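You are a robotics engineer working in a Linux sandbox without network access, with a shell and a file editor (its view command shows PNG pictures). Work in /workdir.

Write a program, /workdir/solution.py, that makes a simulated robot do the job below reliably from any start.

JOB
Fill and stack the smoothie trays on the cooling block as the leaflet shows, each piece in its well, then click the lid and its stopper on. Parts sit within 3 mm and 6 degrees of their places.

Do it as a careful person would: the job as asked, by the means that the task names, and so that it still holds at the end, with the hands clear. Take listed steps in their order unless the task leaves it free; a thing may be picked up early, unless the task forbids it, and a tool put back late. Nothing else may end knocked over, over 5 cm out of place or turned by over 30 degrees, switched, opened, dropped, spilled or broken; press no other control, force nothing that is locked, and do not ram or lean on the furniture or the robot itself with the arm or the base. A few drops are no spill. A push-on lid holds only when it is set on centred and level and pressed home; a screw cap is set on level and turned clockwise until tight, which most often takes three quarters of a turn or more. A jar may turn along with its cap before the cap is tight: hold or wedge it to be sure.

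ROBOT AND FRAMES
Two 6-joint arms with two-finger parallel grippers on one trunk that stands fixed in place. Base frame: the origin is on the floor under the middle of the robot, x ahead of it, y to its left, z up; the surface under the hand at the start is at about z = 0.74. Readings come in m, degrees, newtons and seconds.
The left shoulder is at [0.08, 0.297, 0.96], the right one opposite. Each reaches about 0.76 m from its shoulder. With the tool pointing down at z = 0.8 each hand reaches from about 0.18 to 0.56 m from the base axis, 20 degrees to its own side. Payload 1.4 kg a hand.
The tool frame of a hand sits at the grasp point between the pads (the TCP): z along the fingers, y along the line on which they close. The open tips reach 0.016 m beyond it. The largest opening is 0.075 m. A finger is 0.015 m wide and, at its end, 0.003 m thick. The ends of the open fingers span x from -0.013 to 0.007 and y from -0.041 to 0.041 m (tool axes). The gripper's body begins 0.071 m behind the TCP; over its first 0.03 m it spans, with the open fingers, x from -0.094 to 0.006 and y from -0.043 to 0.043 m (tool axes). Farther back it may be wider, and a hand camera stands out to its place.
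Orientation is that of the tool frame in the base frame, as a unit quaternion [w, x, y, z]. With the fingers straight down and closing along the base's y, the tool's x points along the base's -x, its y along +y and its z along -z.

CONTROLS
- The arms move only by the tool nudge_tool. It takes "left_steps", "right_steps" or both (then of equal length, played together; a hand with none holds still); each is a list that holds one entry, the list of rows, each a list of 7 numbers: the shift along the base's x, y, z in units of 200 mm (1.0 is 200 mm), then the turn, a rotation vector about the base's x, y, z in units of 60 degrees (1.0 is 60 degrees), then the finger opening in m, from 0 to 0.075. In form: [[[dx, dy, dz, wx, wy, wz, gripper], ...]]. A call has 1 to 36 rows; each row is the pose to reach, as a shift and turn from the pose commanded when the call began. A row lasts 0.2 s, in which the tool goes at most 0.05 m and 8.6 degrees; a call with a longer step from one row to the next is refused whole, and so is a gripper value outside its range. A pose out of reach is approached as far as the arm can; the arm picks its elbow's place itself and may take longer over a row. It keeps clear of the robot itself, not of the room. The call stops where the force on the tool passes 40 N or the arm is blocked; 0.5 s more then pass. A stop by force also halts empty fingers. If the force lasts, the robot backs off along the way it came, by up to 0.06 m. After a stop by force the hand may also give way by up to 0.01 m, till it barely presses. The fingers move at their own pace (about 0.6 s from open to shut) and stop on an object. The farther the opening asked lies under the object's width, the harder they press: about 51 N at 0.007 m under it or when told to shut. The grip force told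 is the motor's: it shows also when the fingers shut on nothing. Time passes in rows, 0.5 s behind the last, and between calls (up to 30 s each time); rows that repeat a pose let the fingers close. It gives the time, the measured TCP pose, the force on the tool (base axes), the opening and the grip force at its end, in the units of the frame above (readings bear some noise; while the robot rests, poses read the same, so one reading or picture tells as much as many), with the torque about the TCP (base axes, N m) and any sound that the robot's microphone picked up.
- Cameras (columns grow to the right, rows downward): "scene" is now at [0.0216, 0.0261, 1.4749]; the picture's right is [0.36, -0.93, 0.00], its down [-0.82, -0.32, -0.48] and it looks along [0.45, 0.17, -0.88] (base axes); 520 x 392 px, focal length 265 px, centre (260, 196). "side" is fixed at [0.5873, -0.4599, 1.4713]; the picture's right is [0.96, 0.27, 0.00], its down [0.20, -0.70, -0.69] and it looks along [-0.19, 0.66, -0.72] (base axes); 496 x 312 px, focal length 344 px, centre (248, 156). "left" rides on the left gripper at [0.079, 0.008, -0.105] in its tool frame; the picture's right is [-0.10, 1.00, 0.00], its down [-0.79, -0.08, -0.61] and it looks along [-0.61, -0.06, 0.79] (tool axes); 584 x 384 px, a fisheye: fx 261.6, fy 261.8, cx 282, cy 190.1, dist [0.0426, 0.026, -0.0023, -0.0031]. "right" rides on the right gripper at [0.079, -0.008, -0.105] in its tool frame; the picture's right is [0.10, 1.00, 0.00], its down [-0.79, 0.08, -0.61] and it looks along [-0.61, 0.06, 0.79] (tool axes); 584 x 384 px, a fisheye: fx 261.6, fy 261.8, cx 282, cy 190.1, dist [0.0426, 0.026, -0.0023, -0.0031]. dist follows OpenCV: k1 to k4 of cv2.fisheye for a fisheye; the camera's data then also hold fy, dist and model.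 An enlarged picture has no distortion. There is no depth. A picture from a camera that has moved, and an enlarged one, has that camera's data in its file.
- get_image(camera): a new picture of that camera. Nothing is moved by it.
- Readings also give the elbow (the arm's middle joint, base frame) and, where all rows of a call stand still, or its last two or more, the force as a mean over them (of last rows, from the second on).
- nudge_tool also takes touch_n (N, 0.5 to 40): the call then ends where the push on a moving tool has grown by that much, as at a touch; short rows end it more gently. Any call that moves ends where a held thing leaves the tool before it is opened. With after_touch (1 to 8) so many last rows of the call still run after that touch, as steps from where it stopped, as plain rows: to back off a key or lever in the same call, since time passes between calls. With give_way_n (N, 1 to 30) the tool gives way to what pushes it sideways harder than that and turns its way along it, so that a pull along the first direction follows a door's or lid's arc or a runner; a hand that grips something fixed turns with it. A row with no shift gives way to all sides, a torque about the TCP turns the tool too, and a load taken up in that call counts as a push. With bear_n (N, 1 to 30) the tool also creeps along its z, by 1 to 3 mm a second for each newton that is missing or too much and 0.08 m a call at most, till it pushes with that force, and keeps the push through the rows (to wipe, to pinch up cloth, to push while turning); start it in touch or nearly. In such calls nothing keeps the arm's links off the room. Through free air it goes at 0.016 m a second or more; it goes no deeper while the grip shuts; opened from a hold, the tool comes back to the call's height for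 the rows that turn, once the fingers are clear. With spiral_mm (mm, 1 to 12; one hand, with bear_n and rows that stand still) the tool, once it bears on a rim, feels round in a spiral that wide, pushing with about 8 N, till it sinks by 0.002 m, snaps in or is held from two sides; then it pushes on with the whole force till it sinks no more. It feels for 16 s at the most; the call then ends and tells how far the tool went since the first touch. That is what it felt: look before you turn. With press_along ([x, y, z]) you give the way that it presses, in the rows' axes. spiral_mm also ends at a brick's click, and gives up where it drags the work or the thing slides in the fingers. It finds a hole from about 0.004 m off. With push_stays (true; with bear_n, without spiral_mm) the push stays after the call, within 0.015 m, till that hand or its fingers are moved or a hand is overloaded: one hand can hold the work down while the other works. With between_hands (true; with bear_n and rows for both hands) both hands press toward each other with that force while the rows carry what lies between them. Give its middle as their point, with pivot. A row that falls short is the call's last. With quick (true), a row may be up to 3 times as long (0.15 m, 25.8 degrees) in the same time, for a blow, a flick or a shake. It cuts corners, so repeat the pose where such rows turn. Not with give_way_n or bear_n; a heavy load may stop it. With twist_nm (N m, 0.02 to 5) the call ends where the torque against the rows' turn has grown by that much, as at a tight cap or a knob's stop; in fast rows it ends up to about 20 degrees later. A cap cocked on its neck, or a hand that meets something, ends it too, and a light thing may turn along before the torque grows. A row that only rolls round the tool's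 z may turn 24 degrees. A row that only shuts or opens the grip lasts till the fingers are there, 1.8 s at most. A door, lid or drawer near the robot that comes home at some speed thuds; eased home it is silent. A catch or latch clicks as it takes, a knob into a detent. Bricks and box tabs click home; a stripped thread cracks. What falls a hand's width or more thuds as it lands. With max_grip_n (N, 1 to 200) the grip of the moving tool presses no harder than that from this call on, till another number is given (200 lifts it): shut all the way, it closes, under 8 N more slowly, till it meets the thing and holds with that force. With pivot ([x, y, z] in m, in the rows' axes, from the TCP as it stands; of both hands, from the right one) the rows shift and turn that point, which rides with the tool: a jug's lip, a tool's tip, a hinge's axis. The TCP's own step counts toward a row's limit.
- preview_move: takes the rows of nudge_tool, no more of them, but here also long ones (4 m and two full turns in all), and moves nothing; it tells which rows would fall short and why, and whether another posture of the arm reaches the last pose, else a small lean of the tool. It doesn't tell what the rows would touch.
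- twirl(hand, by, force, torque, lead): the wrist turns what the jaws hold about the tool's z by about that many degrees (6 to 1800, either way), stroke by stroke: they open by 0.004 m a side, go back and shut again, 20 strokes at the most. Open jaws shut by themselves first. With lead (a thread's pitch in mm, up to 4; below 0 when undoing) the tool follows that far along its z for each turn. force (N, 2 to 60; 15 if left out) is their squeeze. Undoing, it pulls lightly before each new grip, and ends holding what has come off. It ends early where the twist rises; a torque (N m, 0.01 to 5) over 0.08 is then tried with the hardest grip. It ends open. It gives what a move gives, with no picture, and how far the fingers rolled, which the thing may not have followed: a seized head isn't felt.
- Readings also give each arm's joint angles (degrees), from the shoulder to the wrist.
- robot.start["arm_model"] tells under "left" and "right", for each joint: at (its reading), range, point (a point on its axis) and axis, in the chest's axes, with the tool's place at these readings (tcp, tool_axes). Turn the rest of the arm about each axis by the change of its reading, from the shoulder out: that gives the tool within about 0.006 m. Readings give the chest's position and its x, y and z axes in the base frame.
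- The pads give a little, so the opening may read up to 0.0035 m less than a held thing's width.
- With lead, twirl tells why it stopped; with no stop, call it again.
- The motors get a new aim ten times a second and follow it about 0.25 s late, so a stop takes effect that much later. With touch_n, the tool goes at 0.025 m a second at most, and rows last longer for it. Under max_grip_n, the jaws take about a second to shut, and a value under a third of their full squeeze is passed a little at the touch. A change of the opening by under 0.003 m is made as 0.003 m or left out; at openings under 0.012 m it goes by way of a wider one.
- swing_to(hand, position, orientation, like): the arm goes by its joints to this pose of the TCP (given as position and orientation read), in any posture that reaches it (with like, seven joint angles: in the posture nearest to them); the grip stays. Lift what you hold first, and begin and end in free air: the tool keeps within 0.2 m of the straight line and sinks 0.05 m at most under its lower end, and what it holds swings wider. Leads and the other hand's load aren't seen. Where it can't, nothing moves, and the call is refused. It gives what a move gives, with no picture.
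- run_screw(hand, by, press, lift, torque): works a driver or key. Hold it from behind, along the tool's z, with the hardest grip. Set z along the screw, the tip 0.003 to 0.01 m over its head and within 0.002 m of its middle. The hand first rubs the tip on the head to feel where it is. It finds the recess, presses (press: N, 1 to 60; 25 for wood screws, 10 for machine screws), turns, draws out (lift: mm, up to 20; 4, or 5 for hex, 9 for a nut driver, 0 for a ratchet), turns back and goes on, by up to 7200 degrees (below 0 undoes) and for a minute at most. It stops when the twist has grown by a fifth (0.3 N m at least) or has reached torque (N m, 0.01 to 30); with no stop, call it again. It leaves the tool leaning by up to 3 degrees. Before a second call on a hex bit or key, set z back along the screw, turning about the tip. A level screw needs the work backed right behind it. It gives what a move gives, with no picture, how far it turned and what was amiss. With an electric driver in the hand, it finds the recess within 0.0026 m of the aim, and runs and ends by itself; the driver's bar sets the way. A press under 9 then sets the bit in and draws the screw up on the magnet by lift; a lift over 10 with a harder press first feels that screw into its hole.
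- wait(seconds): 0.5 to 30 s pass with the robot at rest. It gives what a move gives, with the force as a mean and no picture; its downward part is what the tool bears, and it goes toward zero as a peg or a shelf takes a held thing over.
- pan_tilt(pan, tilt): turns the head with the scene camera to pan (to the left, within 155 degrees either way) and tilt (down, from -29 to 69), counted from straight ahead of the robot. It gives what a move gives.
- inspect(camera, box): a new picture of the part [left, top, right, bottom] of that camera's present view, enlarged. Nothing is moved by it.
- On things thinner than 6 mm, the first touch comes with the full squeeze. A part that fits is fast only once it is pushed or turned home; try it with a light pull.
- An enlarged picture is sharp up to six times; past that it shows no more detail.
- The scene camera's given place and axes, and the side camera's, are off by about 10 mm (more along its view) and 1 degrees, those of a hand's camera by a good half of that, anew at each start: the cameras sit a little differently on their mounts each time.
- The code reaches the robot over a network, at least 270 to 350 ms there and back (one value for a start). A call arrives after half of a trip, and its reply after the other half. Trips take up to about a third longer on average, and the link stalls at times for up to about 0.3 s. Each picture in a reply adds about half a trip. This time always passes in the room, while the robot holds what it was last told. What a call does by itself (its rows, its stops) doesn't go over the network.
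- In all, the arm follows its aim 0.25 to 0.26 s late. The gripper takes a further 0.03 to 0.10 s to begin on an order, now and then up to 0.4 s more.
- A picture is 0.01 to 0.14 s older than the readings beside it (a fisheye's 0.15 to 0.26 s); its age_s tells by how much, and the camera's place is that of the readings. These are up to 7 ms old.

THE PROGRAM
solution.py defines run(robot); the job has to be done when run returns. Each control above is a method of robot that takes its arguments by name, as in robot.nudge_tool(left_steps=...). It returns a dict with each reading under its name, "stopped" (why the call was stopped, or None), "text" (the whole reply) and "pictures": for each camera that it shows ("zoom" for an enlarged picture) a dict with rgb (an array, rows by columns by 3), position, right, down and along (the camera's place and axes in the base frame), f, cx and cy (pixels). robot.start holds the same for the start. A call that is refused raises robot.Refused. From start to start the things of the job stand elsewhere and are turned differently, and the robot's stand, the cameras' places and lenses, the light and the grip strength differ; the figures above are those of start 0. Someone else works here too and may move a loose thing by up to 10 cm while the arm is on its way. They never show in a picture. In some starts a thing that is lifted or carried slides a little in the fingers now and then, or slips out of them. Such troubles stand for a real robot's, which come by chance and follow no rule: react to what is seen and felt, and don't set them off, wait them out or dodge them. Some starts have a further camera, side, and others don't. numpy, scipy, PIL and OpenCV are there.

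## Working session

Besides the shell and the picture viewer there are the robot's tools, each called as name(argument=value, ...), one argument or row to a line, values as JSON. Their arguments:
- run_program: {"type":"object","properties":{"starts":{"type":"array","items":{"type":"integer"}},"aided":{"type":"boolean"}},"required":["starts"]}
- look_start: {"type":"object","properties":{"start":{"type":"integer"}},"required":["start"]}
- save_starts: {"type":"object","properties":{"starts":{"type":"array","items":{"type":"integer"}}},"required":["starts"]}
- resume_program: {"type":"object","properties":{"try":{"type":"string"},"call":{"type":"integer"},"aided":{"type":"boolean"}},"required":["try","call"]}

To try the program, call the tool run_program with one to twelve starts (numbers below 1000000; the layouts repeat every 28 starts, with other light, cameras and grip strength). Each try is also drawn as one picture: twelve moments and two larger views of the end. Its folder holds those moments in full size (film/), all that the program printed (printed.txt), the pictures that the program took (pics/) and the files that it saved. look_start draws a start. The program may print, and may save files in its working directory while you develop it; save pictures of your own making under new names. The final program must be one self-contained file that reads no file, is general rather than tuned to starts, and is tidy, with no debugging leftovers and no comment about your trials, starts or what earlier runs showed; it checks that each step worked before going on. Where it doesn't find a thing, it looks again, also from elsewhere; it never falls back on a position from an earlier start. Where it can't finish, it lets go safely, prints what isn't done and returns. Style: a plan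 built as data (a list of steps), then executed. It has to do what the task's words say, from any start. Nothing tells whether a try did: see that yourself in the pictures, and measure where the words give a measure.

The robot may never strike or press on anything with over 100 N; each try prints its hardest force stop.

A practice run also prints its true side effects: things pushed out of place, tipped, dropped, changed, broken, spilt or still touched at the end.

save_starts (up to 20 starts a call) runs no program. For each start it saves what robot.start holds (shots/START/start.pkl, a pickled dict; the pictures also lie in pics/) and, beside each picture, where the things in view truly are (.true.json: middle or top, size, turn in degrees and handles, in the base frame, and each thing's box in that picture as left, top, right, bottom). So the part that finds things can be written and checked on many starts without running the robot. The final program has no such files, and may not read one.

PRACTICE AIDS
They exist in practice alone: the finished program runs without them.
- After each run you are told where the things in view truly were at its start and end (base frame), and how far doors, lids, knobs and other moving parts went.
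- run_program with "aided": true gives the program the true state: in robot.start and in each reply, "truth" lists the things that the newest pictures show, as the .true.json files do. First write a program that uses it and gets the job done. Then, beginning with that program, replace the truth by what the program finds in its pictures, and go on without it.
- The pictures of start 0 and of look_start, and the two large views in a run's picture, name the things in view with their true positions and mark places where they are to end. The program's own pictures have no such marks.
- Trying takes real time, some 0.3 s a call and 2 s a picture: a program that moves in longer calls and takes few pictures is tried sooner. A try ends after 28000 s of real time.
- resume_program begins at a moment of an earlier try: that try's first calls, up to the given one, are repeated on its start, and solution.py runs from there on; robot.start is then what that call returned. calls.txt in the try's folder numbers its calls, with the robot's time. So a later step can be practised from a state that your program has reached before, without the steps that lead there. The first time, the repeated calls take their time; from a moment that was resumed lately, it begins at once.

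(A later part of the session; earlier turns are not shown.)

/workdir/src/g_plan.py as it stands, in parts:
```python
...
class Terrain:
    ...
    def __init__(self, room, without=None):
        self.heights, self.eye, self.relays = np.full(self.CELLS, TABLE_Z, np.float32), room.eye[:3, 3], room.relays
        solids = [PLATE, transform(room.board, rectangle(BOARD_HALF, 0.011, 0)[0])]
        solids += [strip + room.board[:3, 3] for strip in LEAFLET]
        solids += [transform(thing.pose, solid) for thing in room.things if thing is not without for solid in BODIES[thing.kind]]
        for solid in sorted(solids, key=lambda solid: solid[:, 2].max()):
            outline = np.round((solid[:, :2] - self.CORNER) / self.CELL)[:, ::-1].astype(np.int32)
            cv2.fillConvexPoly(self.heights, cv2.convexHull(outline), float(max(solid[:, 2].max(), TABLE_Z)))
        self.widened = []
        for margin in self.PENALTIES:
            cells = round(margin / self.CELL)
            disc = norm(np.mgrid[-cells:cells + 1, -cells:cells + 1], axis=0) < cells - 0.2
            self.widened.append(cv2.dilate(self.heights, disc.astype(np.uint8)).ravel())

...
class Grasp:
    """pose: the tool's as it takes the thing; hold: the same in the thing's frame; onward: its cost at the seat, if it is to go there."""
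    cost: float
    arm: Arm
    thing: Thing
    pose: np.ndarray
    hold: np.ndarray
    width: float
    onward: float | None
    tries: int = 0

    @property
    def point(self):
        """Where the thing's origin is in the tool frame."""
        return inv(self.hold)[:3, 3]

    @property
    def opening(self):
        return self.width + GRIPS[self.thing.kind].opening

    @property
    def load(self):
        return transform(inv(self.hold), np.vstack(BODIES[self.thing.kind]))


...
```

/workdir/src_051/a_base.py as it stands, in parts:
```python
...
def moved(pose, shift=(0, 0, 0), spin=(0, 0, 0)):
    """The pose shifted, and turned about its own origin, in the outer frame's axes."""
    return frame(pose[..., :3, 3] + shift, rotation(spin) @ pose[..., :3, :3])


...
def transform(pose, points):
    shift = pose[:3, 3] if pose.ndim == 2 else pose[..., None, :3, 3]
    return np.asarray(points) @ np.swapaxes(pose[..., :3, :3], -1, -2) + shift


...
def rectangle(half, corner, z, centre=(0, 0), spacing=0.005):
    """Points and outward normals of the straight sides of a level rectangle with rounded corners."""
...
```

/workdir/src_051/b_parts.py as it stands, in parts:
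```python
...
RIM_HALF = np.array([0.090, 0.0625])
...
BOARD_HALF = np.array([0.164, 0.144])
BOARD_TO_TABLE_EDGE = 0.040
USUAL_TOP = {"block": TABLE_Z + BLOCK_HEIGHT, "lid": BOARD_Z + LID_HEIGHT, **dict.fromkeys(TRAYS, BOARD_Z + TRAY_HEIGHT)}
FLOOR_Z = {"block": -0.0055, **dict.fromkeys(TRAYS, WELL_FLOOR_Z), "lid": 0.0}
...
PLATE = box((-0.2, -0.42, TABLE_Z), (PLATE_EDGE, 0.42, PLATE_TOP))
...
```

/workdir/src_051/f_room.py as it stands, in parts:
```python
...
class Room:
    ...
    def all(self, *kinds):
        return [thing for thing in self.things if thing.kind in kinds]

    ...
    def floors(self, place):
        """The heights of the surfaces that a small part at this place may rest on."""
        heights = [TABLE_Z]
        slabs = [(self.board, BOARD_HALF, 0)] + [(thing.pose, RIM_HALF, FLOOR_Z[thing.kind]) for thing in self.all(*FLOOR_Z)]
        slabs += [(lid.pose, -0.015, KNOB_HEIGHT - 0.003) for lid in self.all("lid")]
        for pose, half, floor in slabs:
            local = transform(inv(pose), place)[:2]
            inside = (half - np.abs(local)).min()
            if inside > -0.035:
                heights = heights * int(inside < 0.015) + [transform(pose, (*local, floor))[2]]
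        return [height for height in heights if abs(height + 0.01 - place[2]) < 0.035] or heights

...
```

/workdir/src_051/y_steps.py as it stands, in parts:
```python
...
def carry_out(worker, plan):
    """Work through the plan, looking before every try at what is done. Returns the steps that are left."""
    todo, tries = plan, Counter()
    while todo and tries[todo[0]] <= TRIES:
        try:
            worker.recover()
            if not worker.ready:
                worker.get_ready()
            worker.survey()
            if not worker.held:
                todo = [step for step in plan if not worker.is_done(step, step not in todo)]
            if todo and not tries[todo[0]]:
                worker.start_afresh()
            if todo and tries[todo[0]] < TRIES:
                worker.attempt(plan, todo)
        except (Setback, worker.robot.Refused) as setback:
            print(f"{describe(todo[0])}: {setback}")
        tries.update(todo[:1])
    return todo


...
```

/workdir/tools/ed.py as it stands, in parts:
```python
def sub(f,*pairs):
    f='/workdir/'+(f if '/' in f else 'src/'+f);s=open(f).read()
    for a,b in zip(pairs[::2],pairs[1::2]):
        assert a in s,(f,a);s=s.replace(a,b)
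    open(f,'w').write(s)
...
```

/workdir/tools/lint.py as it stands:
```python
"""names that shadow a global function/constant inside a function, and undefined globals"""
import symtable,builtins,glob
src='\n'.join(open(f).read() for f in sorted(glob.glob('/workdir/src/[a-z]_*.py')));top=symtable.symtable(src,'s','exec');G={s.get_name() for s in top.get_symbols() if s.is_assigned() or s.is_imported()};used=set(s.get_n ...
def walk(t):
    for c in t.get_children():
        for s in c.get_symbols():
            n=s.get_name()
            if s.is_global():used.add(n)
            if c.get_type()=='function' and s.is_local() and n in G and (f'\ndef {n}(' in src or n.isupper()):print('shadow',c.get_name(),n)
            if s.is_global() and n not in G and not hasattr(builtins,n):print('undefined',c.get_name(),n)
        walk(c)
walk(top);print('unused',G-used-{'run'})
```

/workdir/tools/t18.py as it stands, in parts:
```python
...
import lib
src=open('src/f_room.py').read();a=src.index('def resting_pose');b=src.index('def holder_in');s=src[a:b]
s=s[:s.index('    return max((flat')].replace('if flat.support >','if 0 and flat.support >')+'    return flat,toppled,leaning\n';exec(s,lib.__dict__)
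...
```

View /workdir/v/a.png

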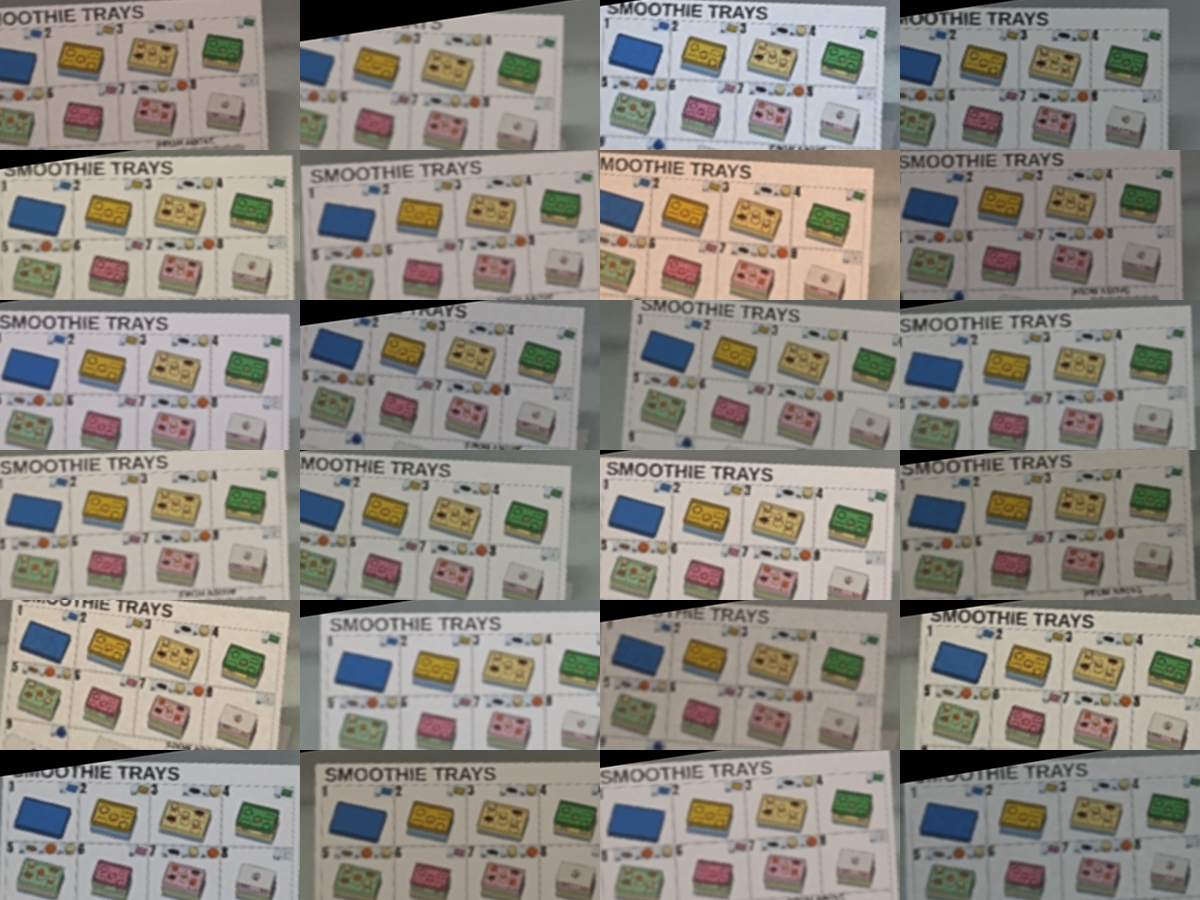

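```bash
cd /workdir; tools/r <<'E'
from ed import *
sub('b_parts.py','BOARD_TO_TABLE_EDGE = 0.040\n','TRAY_BOARD_HALF, TRAY_BOARD_OFFSET = np.array([0.166, 0.187]), (-0.006, 0.568, 0)\nBOARD_TO_TABLE_EDGE = 0.040\n')
sub('f_room.py','slabs = [(self.board, BOARD_HALF, 0)] + [(thing.pose, RIM_HALF, FLOOR_Z[thing.kind]) for thing in self.all(*FLOOR_Z)]\n',
'''slabs = [(pose, half, 0) for pose, half in self.boards]
        slabs += [(thing.pose, RIM_HALF, FLOOR_Z[thing.kind]) for thing in self.all(*FLOOR_Z)]
''',
'''    @property
    def table_edge(self):
''','''    @property
    def boards(self):
        """The poses and half sizes of the pieces' board and of the trays' board beside it."""
        return [(self.board, BOARD_HALF), (moved(self.board, TRAY_BOARD_OFFSET), TRAY_BOARD_HALF)]

    @property
    def table_edge(self):
''')
sub('g_plan.py','solids = [PLATE, transform(room.board, rectangle(BOARD_HALF, 0.011, 0)[0])]','solids = [PLATE] + [transform(pose, rectangle(half, 0.011, 0)[0]) for pose, half in room.boards]')
sub('y_steps.py','except (Setback, worker.robot.Refused) as setback:','except (Setback, ValueError, worker.robot.Refused) as setback:','}\n\n\nTRIES','}\nTRIES')
E
tools/r tools/lint.py; tools/r tools/t42.py | head -5; tools/r tools/build.py tools/rec.py tools/dev.py
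```

```text
undefined top self
unused {'SIDE'}
403 nut (0.698, -0.223, 0.758) 62 -> right c22.0 w40 lean 46 skew 8 obl 8 tips [ 0.46 -3.6   0.33] 0.1s
403 nut (0.71, -0.228, 0.748) 26 -> right c29.7 w17 lean 52 skew 0 obl 90 tips [5.11 0.   8.58] 0.1s
402 nut (0.225, -0.125, 0.748) -88 -> right c19.9 w40 lean 24 skew -8 obl -15 tips [ 1.46 -5.33  2.77] 0.2s
402 date (0.225, -0.125, 0.748) -90 -> right c20.4 w17 lean 0 skew 0 obl -90 tips [-0.   0.   4.5] 0.2s
415 date (0.275, -0.089, 0.748) -93 -> right c12.6 w17 lean 16 skew -16 obl -74 tips [-0.    0.71  0.52] 0.2s
```

run_program(
  starts=[438,439,440,441,444,446,449,455,458,487,515,460],
  aided=true,
)

```text
start 438: the program ran to its end; ended at 1905 s after 1013 calls; force stops 0; side effects: none; picture: runs/053_start438/film.png
truly, at the start (base frame, m): cooling block middle [0.396, 0.142, 0.755], turned -162.0 degrees; yellow freezer tray middle [0.618, 0.515, 0.766], turned 77.0 degrees; banana round middle [0.447, -0.215, 0.76], turned 49.0 degrees; banana round middle [0.379, -0.128, 0.76], turned 13.0 degrees; banana round middle [0.382, -0.071, 0.76], turned 11.0 degrees; large date middle [0.44, -0.14, 0.758], turned 68.0 degrees; large date middle [0.435, -0.073, 0.758], turned 0.0 degrees; green freezer tray middle [0.49, 0.332, 0.768], turned 0.0 degrees; banana round middle [0.382, -0.018, 0.76], turned 11.0 degrees; dried apricot middle [0.327, -0.13, 0.758], turned -10.0 degrees; banana round middle [0.326, -0.24, 0.76], turned -16.0 degrees; brazil nut middle [0.606, -0.271, 0.758], turned 15.0 degrees; brazil nut middle [0.508, -0.24, 0.758], turned -102.0 degrees; pink freezer tray middle [0.365, 0.52, 0.768], turned -90.0 degrees; dried apricot middle [0.275, -0.06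, 0.753], turned 73.0 degrees; banana round middle [0.275, -0.177, 0.755], turned -6.0 degrees
truly, at the end (base frame, m): cooling block middle [0.395, 0.143, 0.755], turned -162.0 degrees; yellow freezer tray middle [0.394, 0.143, 0.783], turned 18.0 degrees; banana round middle [0.393, 0.145, 0.844], turned 81.0 degrees; banana round middle [0.452, 0.133, 0.782], turned -1.0 degrees; banana round middle [0.338, 0.154, 0.782], turned -67.0 degrees; large date middle [0.353, 0.102, 0.842], turned 17.0 degrees; large date middle [0.356, 0.101, 0.78], turned 17.0 degrees; green freezer tray middle [0.393, 0.144, 0.814], turned 17.0 degrees; banana round middle [0.395, 0.144, 0.782], turned 42.0 degrees; dried apricot middle [0.334, 0.156, 0.842], turned -53.0 degrees; banana round middle [0.452, 0.133, 0.813], turned -2.0 degrees; brazil nut middle [0.354, 0.101, 0.811], turned 18.0 degrees; brazil nut middle [0.433, 0.188, 0.811], turned 18.0 degrees; pink freezer tray middle [0.393, 0.144, 0.845], turned -163.0 degrees; dried apricot middle [0.45, 0.135, 0.842], turned -161.0 degrees; banana round middle [0.336, 0.155, 0.813], turned 35.0 degrees
cpu 61 prints 1 All steps are done.

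start 439: the program ran to its end; ended at 2100 s after 1132 calls; force stops 0; side effects: none; picture: runs/053_start439/film.png
truly, at the start (base frame, m): cooling block middle [0.43, 0.225, 0.755], turned 178.0 degrees; yellow freezer tray middle [0.652, 0.622, 0.768], turned -35.0 degrees; banana round middle [0.432, -0.087, 0.76], turned 10.0 degrees; banana round middle [0.379, -0.059, 0.76], turned -160.0 degrees; banana round middle [0.432, 0.028, 0.76], turned 11.0 degrees; large date middle [0.484, -0.03, 0.758], turned -8.0 degrees; large date middle [0.485, 0.027, 0.758], turned 0.0 degrees; green freezer tray middle [0.47, 0.41, 0.768], turned 25.0 degrees; banana round middle [0.432, 0.106, 0.76], turned 1.0 degrees; dried apricot middle [0.56, -0.116, 0.758], turned -136.0 degrees; banana round middle [0.376, -0.14, 0.76], turned -16.0 degrees; brazil nut middle [0.485, -0.14, 0.758], turned -1.0 degrees; brazil nut middle [0.5, -0.105, 0.758], turned -1.0 degrees; pink freezer tray middle [0.46, 0.647, 0.768], turned -89.0 degrees; dried apricot middle [0.374, 0.026, 0.758], turned -18.0 degrees; banana round middle [0.321, -0.041, 0.755], turned -124.0 degrees
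truly, at the end (base frame, m): cooling block middle [0.43, 0.225, 0.755], turned 178.0 degrees; yellow freezer tray middle [0.43, 0.225, 0.783], turned 179.0 degrees; banana round middle [0.482, 0.198, 0.813], turned -7.0 degrees; banana round middle [0.483, 0.197, 0.782], turned 67.0 degrees; banana round middle [0.378, 0.254, 0.782], turned -73.0 degrees; large date middle [0.481, 0.254, 0.842], turned -1.0 degrees; large date middle [0.38, 0.198, 0.78], turned -1.0 degrees; green freezer tray middle [0.431, 0.226, 0.814], turned -1.0 degrees; banana round middle [0.431, 0.226, 0.782], turned -4.0 degrees; dried apricot middle [0.482, 0.196, 0.842], turned -30.0 degrees; banana round middle [0.431, 0.225, 0.844], turned 13.0 degrees; brazil nut middle [0.381, 0.198, 0.811], turned -2.0 degrees; brazil nut middle [0.48, 0.253, 0.811], turned -2.0 degrees; pink freezer tray middle [0.43, 0.226, 0.845], turned 178.0 degrees; dried apricot middle [0.378, 0.255, 0.842], turned -61.0 degrees; banana round middle [0.379, 0.254, 0.813], turned 145.0 degrees
cpu 69 prints 6 All steps are done.

start 440: the program ran to its end; ended at 1678 s after 917 calls; force stops 0; side effects: none; picture: runs/053_start440/film.png
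truly, at the start (base frame, m): cooling block middle [0.405, 0.185, 0.755], turned -88.0 degrees; yellow freezer tray middle [0.575, 0.572, 0.766], turned -105.0 degrees; banana round middle [0.332, -0.137, 0.76], turned 10.0 degrees; banana round middle [0.329, -0.079, 0.76], turned 13.0 degrees; banana round middle [0.332, -0.022, 0.76], turned 11.0 degrees; large date middle [0.384, -0.08, 0.758], turned -8.0 degrees; large date middle [0.385, -0.023, 0.758], turned 0.0 degrees; green freezer tray middle [0.44, 0.382, 0.768], turned 0.0 degrees; banana round middle [0.332, 0.032, 0.76], turned 11.0 degrees; dried apricot middle [0.277, -0.081, 0.758], turned -10.0 degrees; banana round middle [0.259, -0.146, 0.76], turned -145.0 degrees; brazil nut middle [0.385, -0.19, 0.758], turned -1.0 degrees; brazil nut middle [0.386, -0.138, 0.758], turned 1.0 degrees; pink freezer tray middle [0.297, 0.626, 0.768], turned -1.0 degrees; dried apricot middle [0.221, -0.024, 0.751], turned 62.0 degrees; banana round middle [0.223, -0.079, 0.755], turned 13.0 degrees
truly, at the end (base frame, m): cooling block middle [0.405, 0.185, 0.755], turned -88.0 degrees; yellow freezer tray middle [0.404, 0.185, 0.783], turned -88.0 degrees; banana round middle [0.429, 0.238, 0.813], turned 51.0 degrees; banana round middle [0.43, 0.238, 0.782], turned 168.0 degrees; banana round middle [0.378, 0.133, 0.782], turned 149.0 degrees; large date middle [0.432, 0.138, 0.842], turned -88.0 degrees; large date middle [0.434, 0.137, 0.78], turned -88.0 degrees; green freezer tray middle [0.403, 0.186, 0.814], turned -88.0 degrees; banana round middle [0.404, 0.185, 0.782], turned 84.0 degrees; dried apricot middle [0.403, 0.187, 0.811], turned 30.0 degrees; banana round middle [0.376, 0.133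, 0.813], turned -86.0 degrees; brazil nut middle [0.372, 0.235, 0.811], turned 92.0 degrees; brazil nut middle [0.434, 0.138, 0.811], turned -90.0 degrees; pink freezer tray middle [0.402, 0.187, 0.845], turned -88.0 degrees; dried apricot middle [0.426, 0.238, 0.842], turned -44.0 degrees; banana round middle [0.401, 0.187, 0.844], turned 101.0 degrees
cpu 53 prints 1 All steps are done.

start 441: the program ran to its end; ended at 2189 s after 1128 calls; force stops 0; side effects: none; picture: runs/053_start441/film.png
truly, at the start (base frame, m): cooling block middle [0.459, 0.183, 0.755], turned -88.0 degrees; yellow freezer tray middle [0.548, 0.569, 0.768], turned 66.0 degrees; banana round middle [0.348, -0.201, 0.76], turned 130.0 degrees; banana round middle [0.379, -0.078, 0.76], turned 13.0 degrees; banana round middle [0.431, -0.019, 0.76], turned 105.0 degrees; large date middle [0.447, -0.078, 0.758], turned -59.0 degrees; large date middle [0.263, -0.098, 0.749], turned 96.0 degrees; green freezer tray middle [0.488, 0.38, 0.768], turned 1.0 degrees; banana round middle [0.363, -0.005, 0.76], turned 68.0 degrees; dried apricot middle [0.327, -0.08, 0.758], turned -10.0 degrees; banana round middle [0.26, -0.198, 0.755], turned -101.0 degrees; brazil nut middle [0.435, -0.19, 0.758], turned -1.0 degrees; brazil nut middle [0.436, -0.138, 0.758], turned 1.0 degrees; pink freezer tray middle [0.361, 0.567, 0.768], turned -89.0 degrees; dried apricot middle [0.297, 0.015, 0.758], turned 154.0 degrees; banana round middle [0.326, -0.134, 0.76], turned -11.0 degrees
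truly, at the end (base frame, m): cooling block middle [0.459, 0.183, 0.755], turned -88.0 degrees; yellow freezer tray middle [0.458, 0.184, 0.783], turned 92.0 degrees; banana round middle [0.431, 0.133, 0.813], turned 160.0 degrees; banana round middle [0.483, 0.237, 0.782], turned 56.0 degrees; banana round middle [0.457, 0.184, 0.782], turned 121.0 degrees; large date middle [0.489, 0.137, 0.78], turned -88.0 degrees; large date middle [0.487, 0.137, 0.842], turned -87.0 degrees; green freezer tray middle [0.457, 0.185, 0.814], turned -88.0 degrees; banana round middle [0.433, 0.131, 0.782], turned 104.0 degrees; dried apricot middle [0.481, 0.237, 0.842], turned 62.0 degrees; banana round middle [0.456, 0.186, 0.844], turned 164.0 degrees; brazil nut middle [0.487, 0.135, 0.811], turned 92.0 degrees; brazil nut middle [0.427, 0.234, 0.811], turned 91.0 degrees; pink freezer tray middle [0.457, 0.185, 0.845], turned 92.0 degrees; dried apricot middle [0.432, 0.131, 0.842], turned -50.0 degrees; banana round middle [0.482, 0.237, 0.813], turned 36.0 degrees
cpu 68 prints 1 All steps are done.

start 444: the program ran to its end; ended at 1880 s after 950 calls; force stops 0; side effects: none; picture: runs/053_start444/film.png
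truly, at the start (base frame, m): cooling block middle [0.391, 0.153, 0.755], turned 168.0 degrees; yellow freezer tray middle [0.525, 0.52, 0.768], turned -90.0 degrees; banana round middle [0.382, -0.187, 0.76], turned 10.0 degrees; banana round middle [0.379, -0.129, 0.76], turned 13.0 degrees; banana round middle [0.382, -0.072, 0.76], turned 11.0 degrees; large date middle [0.436, -0.049, 0.758], turned 141.0 degrees; large date middle [0.273, -0.074, 0.748], turned -99.0 degrees; green freezer tray middle [0.49, 0.332, 0.768], turned 0.0 degrees; banana round middle [0.272, -0.162, 0.755], turned 12.0 degrees; dried apricot middle [0.327, -0.131, 0.758], turned -10.0 degrees; banana round middle [0.437, -0.25, 0.76], turned -100.0 degrees; brazil nut middle [0.563, -0.257, 0.758], turned -132.0 degrees; brazil nut middle [0.447, 0.031, 0.751], turned 93.0 degrees; pink freezer tray middle [0.352, 0.546, 0.768], turned 177.0 degrees; dried apricot middle [0.324, -0.074, 0.758], turned -18.0 degrees; banana round middle [0.326, -0.184, 0.76], turned -11.0 degrees
truly, at the end (base frame, m): cooling block middle [0.391, 0.153, 0.755], turned 168.0 degrees; yellow freezer tray middle [0.39, 0.153, 0.783], turned 168.0 degrees; banana round middle [0.389, 0.152, 0.844], turned 32.0 degrees; banana round middle [0.389, 0.153, 0.782], turned 37.0 degrees; banana round middle [0.344, 0.19, 0.813], turned -45.0 degrees; large date middle [0.445, 0.171, 0.78], turned 169.0 degrees; large date middle [0.443, 0.171, 0.842], turned 167.0 degrees; green freezer tray middle [0.39, 0.153, 0.814], turned -12.0 degrees; banana round middle [0.435, 0.115, 0.782], turned -7.0 degrees; dried apricot middle [0.434, 0.115, 0.842], turned 27.0 degrees; banana round middle [0.436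, 0.115, 0.813], turned -48.0 degrees; brazil nut middle [0.333, 0.135, 0.811], turned 169.0 degrees; brazil nut middle [0.444, 0.171, 0.811], turned 168.0 degrees; pink freezer tray middle [0.39, 0.153, 0.845], turned 168.0 degrees; dried apricot middle [0.344, 0.19, 0.842], turned -100.0 degrees; banana round middle [0.344, 0.19, 0.782], turned -3.0 degrees
cpu 65 prints 3 All steps are done.

start 446: the program ran to its end; ended at 2198 s after 1177 calls; force stops 0; side effects: none; picture: runs/053_start446/film.png
truly, at the start (base frame, m): cooling block middle [0.443, 0.186, 0.755], turned -151.0 degrees; yellow freezer tray middle [0.539, 0.569, 0.768], turned 43.0 degrees; banana round middle [0.332, -0.137, 0.76], turned 10.0 degrees; banana round middle [0.329, -0.079, 0.76], turned 13.0 degrees; banana round middle [0.332, -0.022, 0.76], turned 11.0 degrees; large date middle [0.384, -0.08, 0.758], turned -8.0 degrees; large date middle [0.385, -0.023, 0.758], turned 0.0 degrees; green freezer tray middle [0.44, 0.382, 0.768], turned 0.0 degrees; banana round middle [0.332, 0.032, 0.76], turned 11.0 degrees; dried apricot middle [0.223, -0.147, 0.752], turned 93.0 degrees; banana round middle [0.213, -0.196, 0.755], turned 94.0 degrees; brazil nut middle [0.403, -0.192, 0.758], turned 38.0 degrees; brazil nut middle [0.576, -0.237, 0.749], turned 40.0 degrees; pink freezer tray middle [0.315, 0.57, 0.768], turned -90.0 degrees; dried apricot middle [0.274, -0.024, 0.758], turned -18.0 degrees; banana round middle [0.211, -0.08, 0.755], turned -114.0 degrees
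truly, at the end (base frame, m): cooling block middle [0.443, 0.186, 0.755], turned -151.0 degrees; yellow freezer tray middle [0.443, 0.187, 0.783], turned 29.0 degrees; banana round middle [0.383, 0.187, 0.813], turned 37.0 degrees; banana round middle [0.5, 0.188, 0.782], turned -19.0 degrees; banana round middle [0.384, 0.185, 0.782], turned -44.0 degrees; large date middle [0.471, 0.237, 0.842], turned 29.0 degrees; large date middle [0.412, 0.136, 0.78], turned 30.0 degrees; green freezer tray middle [0.443, 0.188, 0.814], turned 29.0 degrees; banana round middle [0.441, 0.187, 0.782], turned 60.0 degrees; dried apricot middle [0.5, 0.191, 0.842], turned -135.0 degrees; banana round middle [0.442, 0.189, 0.844], turned -29.0 degrees; brazil nut middle [0.472, 0.237, 0.811], turned -152.0 degrees; brazil nut middle [0.412, 0.139, 0.811], turned 29.0 degrees; pink freezer tray middle [0.442, 0.188, 0.845], turned -151.0 degrees; dried apricot middle [0.384, 0.187, 0.842], turned 16.0 degrees; banana round middle [0.502, 0.189, 0.813], turned -118.0 degrees
cpu 81 prints 2 All steps are done.

start 449: the program ran to its end; ended at 2020 s after 1019 calls; force stops 0; side effects: none; picture: runs/053_start449/film.png
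truly, at the start (base frame, m): cooling block middle [0.485, 0.276, 0.755], turned -94.0 degrees; yellow freezer tray middle [0.58, 0.669, 0.768], turned -119.0 degrees; banana round middle [0.382, -0.036, 0.76], turned 10.0 degrees; banana round middle [0.436, -0.035, 0.76], turned -153.0 degrees; banana round middle [0.343, 0.076, 0.76], turned 33.0 degrees; large date middle [0.434, 0.02, 0.758], turned -8.0 degrees; large date middle [0.435, 0.077, 0.758], turned 0.0 degrees; green freezer tray middle [0.484, 0.479, 0.768], turned 2.0 degrees; banana round middle [0.382, 0.132, 0.76], turned 11.0 degrees; dried apricot middle [0.35, 0.023, 0.758], turned 163.0 degrees; banana round middle [0.326, -0.09, 0.76], turned -16.0 degrees; brazil nut middle [0.435, -0.09, 0.758], turned -1.0 degrees; brazil nut middle [0.618, -0.125, 0.754], turned 131.0 degrees; pink freezer tray middle [0.351, 0.704, 0.768], turned -78.0 degrees; dried apricot middle [0.276, 0.079, 0.753], turned 5.0 degrees; banana round middle [0.326, -0.034, 0.76], turned -11.0 degrees
truly, at the end (base frame, m): cooling block middle [0.485, 0.276, 0.755], turned -94.0 degrees; yellow freezer tray middle [0.485, 0.276, 0.783], turned -95.0 degrees; banana round middle [0.517, 0.327, 0.813], turned 68.0 degrees; banana round middle [0.517, 0.325, 0.782], turned -115.0 degrees; banana round middle [0.453, 0.226, 0.782], turned 100.0 degrees; large date middle [0.509, 0.224, 0.78], turned -94.0 degrees; large date middle [0.461, 0.329, 0.78], turned 86.0 degrees; green freezer tray middle [0.484, 0.277, 0.814], turned -95.0 degrees; banana round middle [0.484, 0.276, 0.782], turned 37.0 degrees; dried apricot middle [0.453, 0.228, 0.842], turned -157.0 degrees; banana round middle [0.485, 0.279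, 0.844], turned 47.0 degrees; brazil nut middle [0.508, 0.224, 0.811], turned -95.0 degrees; brazil nut middle [0.46, 0.33, 0.811], turned 85.0 degrees; pink freezer tray middle [0.484, 0.278, 0.845], turned -95.0 degrees; dried apricot middle [0.514, 0.328, 0.842], turned -45.0 degrees; banana round middle [0.454, 0.226, 0.813], turned 48.0 degrees
cpu 59 prints 4 All steps are done.

start 455: the program ran to its end; ended at 2148 s after 1152 calls; force stops 0; side effects: none; picture: runs/053_start455/film.png
truly, at the start (base frame, m): cooling block middle [0.534, 0.237, 0.755], turned -83.0 degrees; yellow freezer tray middle [0.616, 0.614, 0.768], turned 155.0 degrees; banana round middle [0.432, -0.087, 0.76], turned 10.0 degrees; banana round middle [0.455, -0.031, 0.76], turned 54.0 degrees; banana round middle [0.432, 0.028, 0.76], turned 11.0 degrees; large date middle [0.361, 0.033, 0.758], turned 25.0 degrees; large date middle [0.641, -0.165, 0.758], turned 102.0 degrees; green freezer tray middle [0.54, 0.432, 0.768], turned 0.0 degrees; banana round middle [0.428, 0.114, 0.76], turned -84.0 degrees; dried apricot middle [0.377, -0.031, 0.758], turned -10.0 degrees; banana round middle [0.376, -0.14, 0.76], turned -16.0 degrees; brazil nut middle [0.557, -0.121, 0.758], turned -97.0 degrees; brazil nut middle [0.319, -0.144, 0.749], turned -60.0 degrees; pink freezer tray middle [0.415, 0.62, 0.768], turned -90.0 degrees; dried apricot middle [0.504, -0.147, 0.758], turned -133.0 degrees; banana round middle [0.5, 0.023, 0.76], turned 89.0 degrees
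truly, at the end (base frame, m): cooling block middle [0.532, 0.238, 0.755], turned -82.0 degrees; yellow freezer tray middle [0.532, 0.238, 0.783], turned 98.0 degrees; banana round middle [0.511, 0.183, 0.813], turned 58.0 degrees; banana round middle [0.552, 0.294, 0.813], turned 96.0 degrees; banana round middle [0.552, 0.293, 0.782], turned 57.0 degrees; large date middle [0.566, 0.191, 0.78], turned 96.0 degrees; large date middle [0.564, 0.195, 0.842], turned 98.0 degrees; green freezer tray middle [0.531, 0.239, 0.814], turned -83.0 degrees; banana round middle [0.531, 0.238, 0.782], turned -58.0 degrees; dried apricot middle [0.511, 0.186, 0.842], turned 45.0 degrees; banana round middle [0.529, 0.239, 0.844], turned 38.0 degrees; brazil nut middle [0.566, 0.193, 0.811], turned 97.0 degrees; brazil nut middle [0.496, 0.284, 0.811], turned -83.0 degrees; pink freezer tray middle [0.53, 0.239, 0.845], turned -83.0 degrees; dried apricot middle [0.548, 0.294, 0.842], turned -90.0 degrees; banana round middle [0.51, 0.183, 0.782], turned 149.0 degrees
cpu 73 prints 2 All steps are done.

start 458: the program ran to its end; ended at 1950 s after 1021 calls; force stops 0; side effects: none; picture: runs/053_start458/film.png
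truly, at the start (base frame, m): cooling block middle [0.432, 0.194, 0.755], turned -6.0 degrees; yellow freezer tray middle [0.469, 0.563, 0.768], turned -91.0 degrees; banana round middle [0.211, -0.183, 0.755], turned -103.0 degrees; banana round middle [0.329, -0.078, 0.76], turned 13.0 degrees; banana round middle [0.332, -0.021, 0.76], turned 11.0 degrees; large date middle [0.446, -0.19, 0.758], turned 173.0 degrees; large date middle [0.385, -0.023, 0.758], turned 0.0 degrees; green freezer tray middle [0.43, 0.376, 0.768], turned -1.0 degrees; banana round middle [0.332, 0.032, 0.76], turned 11.0 degrees; dried apricot middle [0.277, -0.081, 0.758], turned -10.0 degrees; banana round middle [0.306, -0.193, 0.76], turned -130.0 degrees; brazil nut middle [0.225, -0.125, 0.748], turned -88.0 degrees; brazil nut middle [0.387, -0.17, 0.758], turned 173.0 degrees; pink freezer tray middle [0.263, 0.449, 0.768], turned -92.0 degrees; dried apricot middle [0.274, -0.024, 0.758], turned -18.0 degrees; banana round middle [0.386, -0.072, 0.76], turned 48.0 degrees
truly, at the end (base frame, m): cooling block middle [0.432, 0.194, 0.755], turned -6.0 degrees; yellow freezer tray middle [0.431, 0.195, 0.783], turned 174.0 degrees; banana round middle [0.431, 0.192, 0.844], turned -146.0 degrees; banana round middle [0.382, 0.227, 0.813], turned 108.0 degrees; banana round middle [0.382, 0.227, 0.782], turned 99.0 degrees; large date middle [0.482, 0.217, 0.842], turned -5.0 degrees; large date middle [0.38, 0.171, 0.78], turned -6.0 degrees; green freezer tray middle [0.43, 0.194, 0.814], turned -6.0 degrees; banana round middle [0.431, 0.195, 0.782], turned 44.0 degrees; dried apricot middle [0.478, 0.16, 0.842], turned 45.0 degrees; banana round middle [0.48, 0.161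, 0.813], turned -155.0 degrees; brazil nut middle [0.378, 0.171, 0.811], turned 174.0 degrees; brazil nut middle [0.484, 0.218, 0.811], turned -7.0 degrees; pink freezer tray middle [0.43, 0.194, 0.845], turned 174.0 degrees; dried apricot middle [0.382, 0.225, 0.842], turned 37.0 degrees; banana round middle [0.479, 0.162, 0.782], turned 11.0 degrees
cpu 64 prints 1 All steps are done.

start 487: the program ran to its end; ended at 2254 s after 1139 calls; force stops 0; side effects: none; picture: runs/053_start487/film.png
truly, at the start (base frame, m): cooling block middle [0.488, 0.183, 0.755], turned 99.0 degrees; yellow freezer tray middle [0.624, 0.566, 0.768], turned -90.0 degrees; banana round middle [0.482, -0.137, 0.76], turned 10.0 degrees; banana round middle [0.479, -0.079, 0.76], turned 13.0 degrees; banana round middle [0.595, -0.167, 0.76], turned 177.0 degrees; large date middle [0.534, -0.08, 0.758], turned -8.0 degrees; large date middle [0.535, -0.023, 0.758], turned 0.0 degrees; green freezer tray middle [0.484, 0.385, 0.768], turned 1.0 degrees; banana round middle [0.482, 0.032, 0.76], turned 11.0 degrees; dried apricot middle [0.48, -0.024, 0.758], turned -170.0 degrees; banana round middle [0.372, -0.154, 0.755], turned 91.0 degrees; brazil nut middle [0.698, -0.223, 0.758], turned 62.0 degrees; brazil nut middle [0.432, -0.188, 0.758], turned 100.0 degrees; pink freezer tray middle [0.464, 0.566, 0.768], turned -90.0 degrees; dried apricot middle [0.424, -0.024, 0.758], turned -18.0 degrees; banana round middle [0.426, -0.134, 0.76], turned -11.0 degrees
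truly, at the end (base frame, m): cooling block middle [0.488, 0.183, 0.755], turned 99.0 degrees; yellow freezer tray middle [0.487, 0.183, 0.783], turned -81.0 degrees; banana round middle [0.467, 0.127, 0.813], turned 68.0 degrees; banana round middle [0.468, 0.128, 0.782], turned 18.0 degrees; banana round middle [0.485, 0.183, 0.844], turned -119.0 degrees; large date middle [0.522, 0.139, 0.842], turned 100.0 degrees; large date middle [0.523, 0.137, 0.78], turned -80.0 degrees; green freezer tray middle [0.487, 0.184, 0.814], turned -81.0 degrees; banana round middle [0.487, 0.184, 0.782], turned 42.0 degrees; dried apricot middle [0.467, 0.128, 0.842], turned -146.0 degrees; banana round middle [0.506, 0.239, 0.813], turned -116.0 degrees; brazil nut middle [0.451, 0.23, 0.811], turned 97.0 degrees; brazil nut middle [0.523, 0.14, 0.811], turned 99.0 degrees; pink freezer tray middle [0.486, 0.184, 0.845], turned -81.0 degrees; dried apricot middle [0.506, 0.24, 0.842], turned 17.0 degrees; banana round middle [0.505, 0.239, 0.782], turned 44.0 degrees
cpu 72 prints 6 All steps are done.

start 515: the program ran to its end; ended at 2330 s after 1227 calls; force stops 0; side effects: none; picture: runs/053_start515/film.png
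truly, at the start (base frame, m): cooling block middle [0.488, 0.183, 0.755], turned 99.0 degrees; yellow freezer tray middle [0.624, 0.566, 0.768], turned -90.0 degrees; banana round middle [0.482, -0.137, 0.76], turned 10.0 degrees; banana round middle [0.479, -0.079, 0.76], turned 13.0 degrees; banana round middle [0.595, -0.167, 0.76], turned 177.0 degrees; large date middle [0.534, -0.08, 0.758], turned -8.0 degrees; large date middle [0.535, -0.023, 0.758], turned 0.0 degrees; green freezer tray middle [0.484, 0.385, 0.768], turned 1.0 degrees; banana round middle [0.482, 0.032, 0.76], turned 11.0 degrees; dried apricot middle [0.48, -0.024, 0.758], turned -170.0 degrees; banana round middle [0.372, -0.154, 0.755], turned 91.0 degrees; brazil nut middle [0.698, -0.223, 0.758], turned 62.0 degrees; brazil nut middle [0.432, -0.188, 0.758], turned 100.0 degrees; pink freezer tray middle [0.464, 0.566, 0.768], turned -90.0 degrees; dried apricot middle [0.424, -0.024, 0.758], turned -18.0 degrees; banana round middle [0.426, -0.134, 0.76], turned -11.0 degrees
truly, at the end (base frame, m): cooling block middle [0.488, 0.183, 0.755], turned 99.0 degrees; yellow freezer tray middle [0.487, 0.183, 0.783], turned -81.0 degrees; banana round middle [0.506, 0.239, 0.813], turned 64.0 degrees; banana round middle [0.486, 0.184, 0.782], turned 36.0 degrees; banana round middle [0.486, 0.184, 0.844], turned -122.0 degrees; large date middle [0.522, 0.137, 0.842], turned 99.0 degrees; large date middle [0.522, 0.139, 0.78], turned -80.0 degrees; green freezer tray middle [0.486, 0.184, 0.814], turned -81.0 degrees; banana round middle [0.505, 0.239, 0.782], turned 55.0 degrees; dried apricot middle [0.468, 0.127, 0.842], turned -147.0 degrees; banana round middle [0.468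, 0.128, 0.813], turned -25.0 degrees; brazil nut middle [0.449, 0.228, 0.811], turned 98.0 degrees; brazil nut middle [0.522, 0.138, 0.811], turned 99.0 degrees; pink freezer tray middle [0.486, 0.183, 0.845], turned -81.0 degrees; dried apricot middle [0.504, 0.238, 0.842], turned 26.0 degrees; banana round middle [0.469, 0.128, 0.782], turned 10.0 degrees
cpu 83 prints 4 All steps are done.

start 460: the program ran to its end; ended at 1752 s after 932 calls; force stops 0; side effects: none; picture: runs/053_start460/film.png
truly, at the start (base frame, m): cooling block middle [0.331, 0.264, 0.755], turned 177.0 degrees; yellow freezer tray middle [0.464, 0.644, 0.768], turned -92.0 degrees; banana round middle [0.332, -0.036, 0.76], turned 10.0 degrees; banana round middle [0.272, -0.092, 0.76], turned 165.0 degrees; banana round middle [0.332, 0.079, 0.76], turned 11.0 degrees; large date middle [0.384, 0.02, 0.758], turned -8.0 degrees; large date middle [0.39, 0.086, 0.758], turned 129.0 degrees; green freezer tray middle [0.402, 0.443, 0.768], turned -9.0 degrees; banana round middle [0.332, 0.132, 0.76], turned 11.0 degrees; dried apricot middle [0.277, 0.019, 0.758], turned -10.0 degrees; banana round middle [0.221, -0.005, 0.755], turned 133.0 degrees; brazil nut middle [0.569, -0.129, 0.749], turned 56.0 degrees; brazil nut middle [0.386, -0.038, 0.758], turned 1.0 degrees; pink freezer tray middle [0.304, 0.648, 0.768], turned -92.0 degrees; dried apricot middle [0.274, 0.076, 0.758], turned -18.0 degrees; banana round middle [0.276, -0.034, 0.76], turned -11.0 degrees
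truly, at the end (base frame, m): cooling block middle [0.331, 0.264, 0.755], turned 177.0 degrees; yellow freezer tray middle [0.331, 0.264, 0.783], turned 177.0 degrees; banana round middle [0.38, 0.235, 0.782], turned -105.0 degrees; banana round middle [0.279, 0.295, 0.813], turned 168.0 degrees; banana round middle [0.279, 0.294, 0.782], turned 10.0 degrees; large date middle [0.279, 0.238, 0.78], turned -3.0 degrees; large date middle [0.382, 0.29, 0.78], turned 178.0 degrees; green freezer tray middle [0.33, 0.265, 0.814], turned -3.0 degrees; banana round middle [0.331, 0.264, 0.782], turned 20.0 degrees; dried apricot middle [0.381, 0.234, 0.842], turned -65.0 degrees; banana round middle [0.33, 0.266, 0.844], turned 30.0 degrees; brazil nut middle [0.381, 0.292, 0.811], turned -3.0 degrees; brazil nut middle [0.279, 0.238, 0.811], turned -3.0 degrees; pink freezer tray middle [0.329, 0.266, 0.845], turned 177.0 degrees; dried apricot middle [0.281, 0.295, 0.842], turned -92.0 degrees; banana round middle [0.379, 0.235, 0.813], turned -4.0 degrees
cpu 59 prints 1 All steps are done.
```

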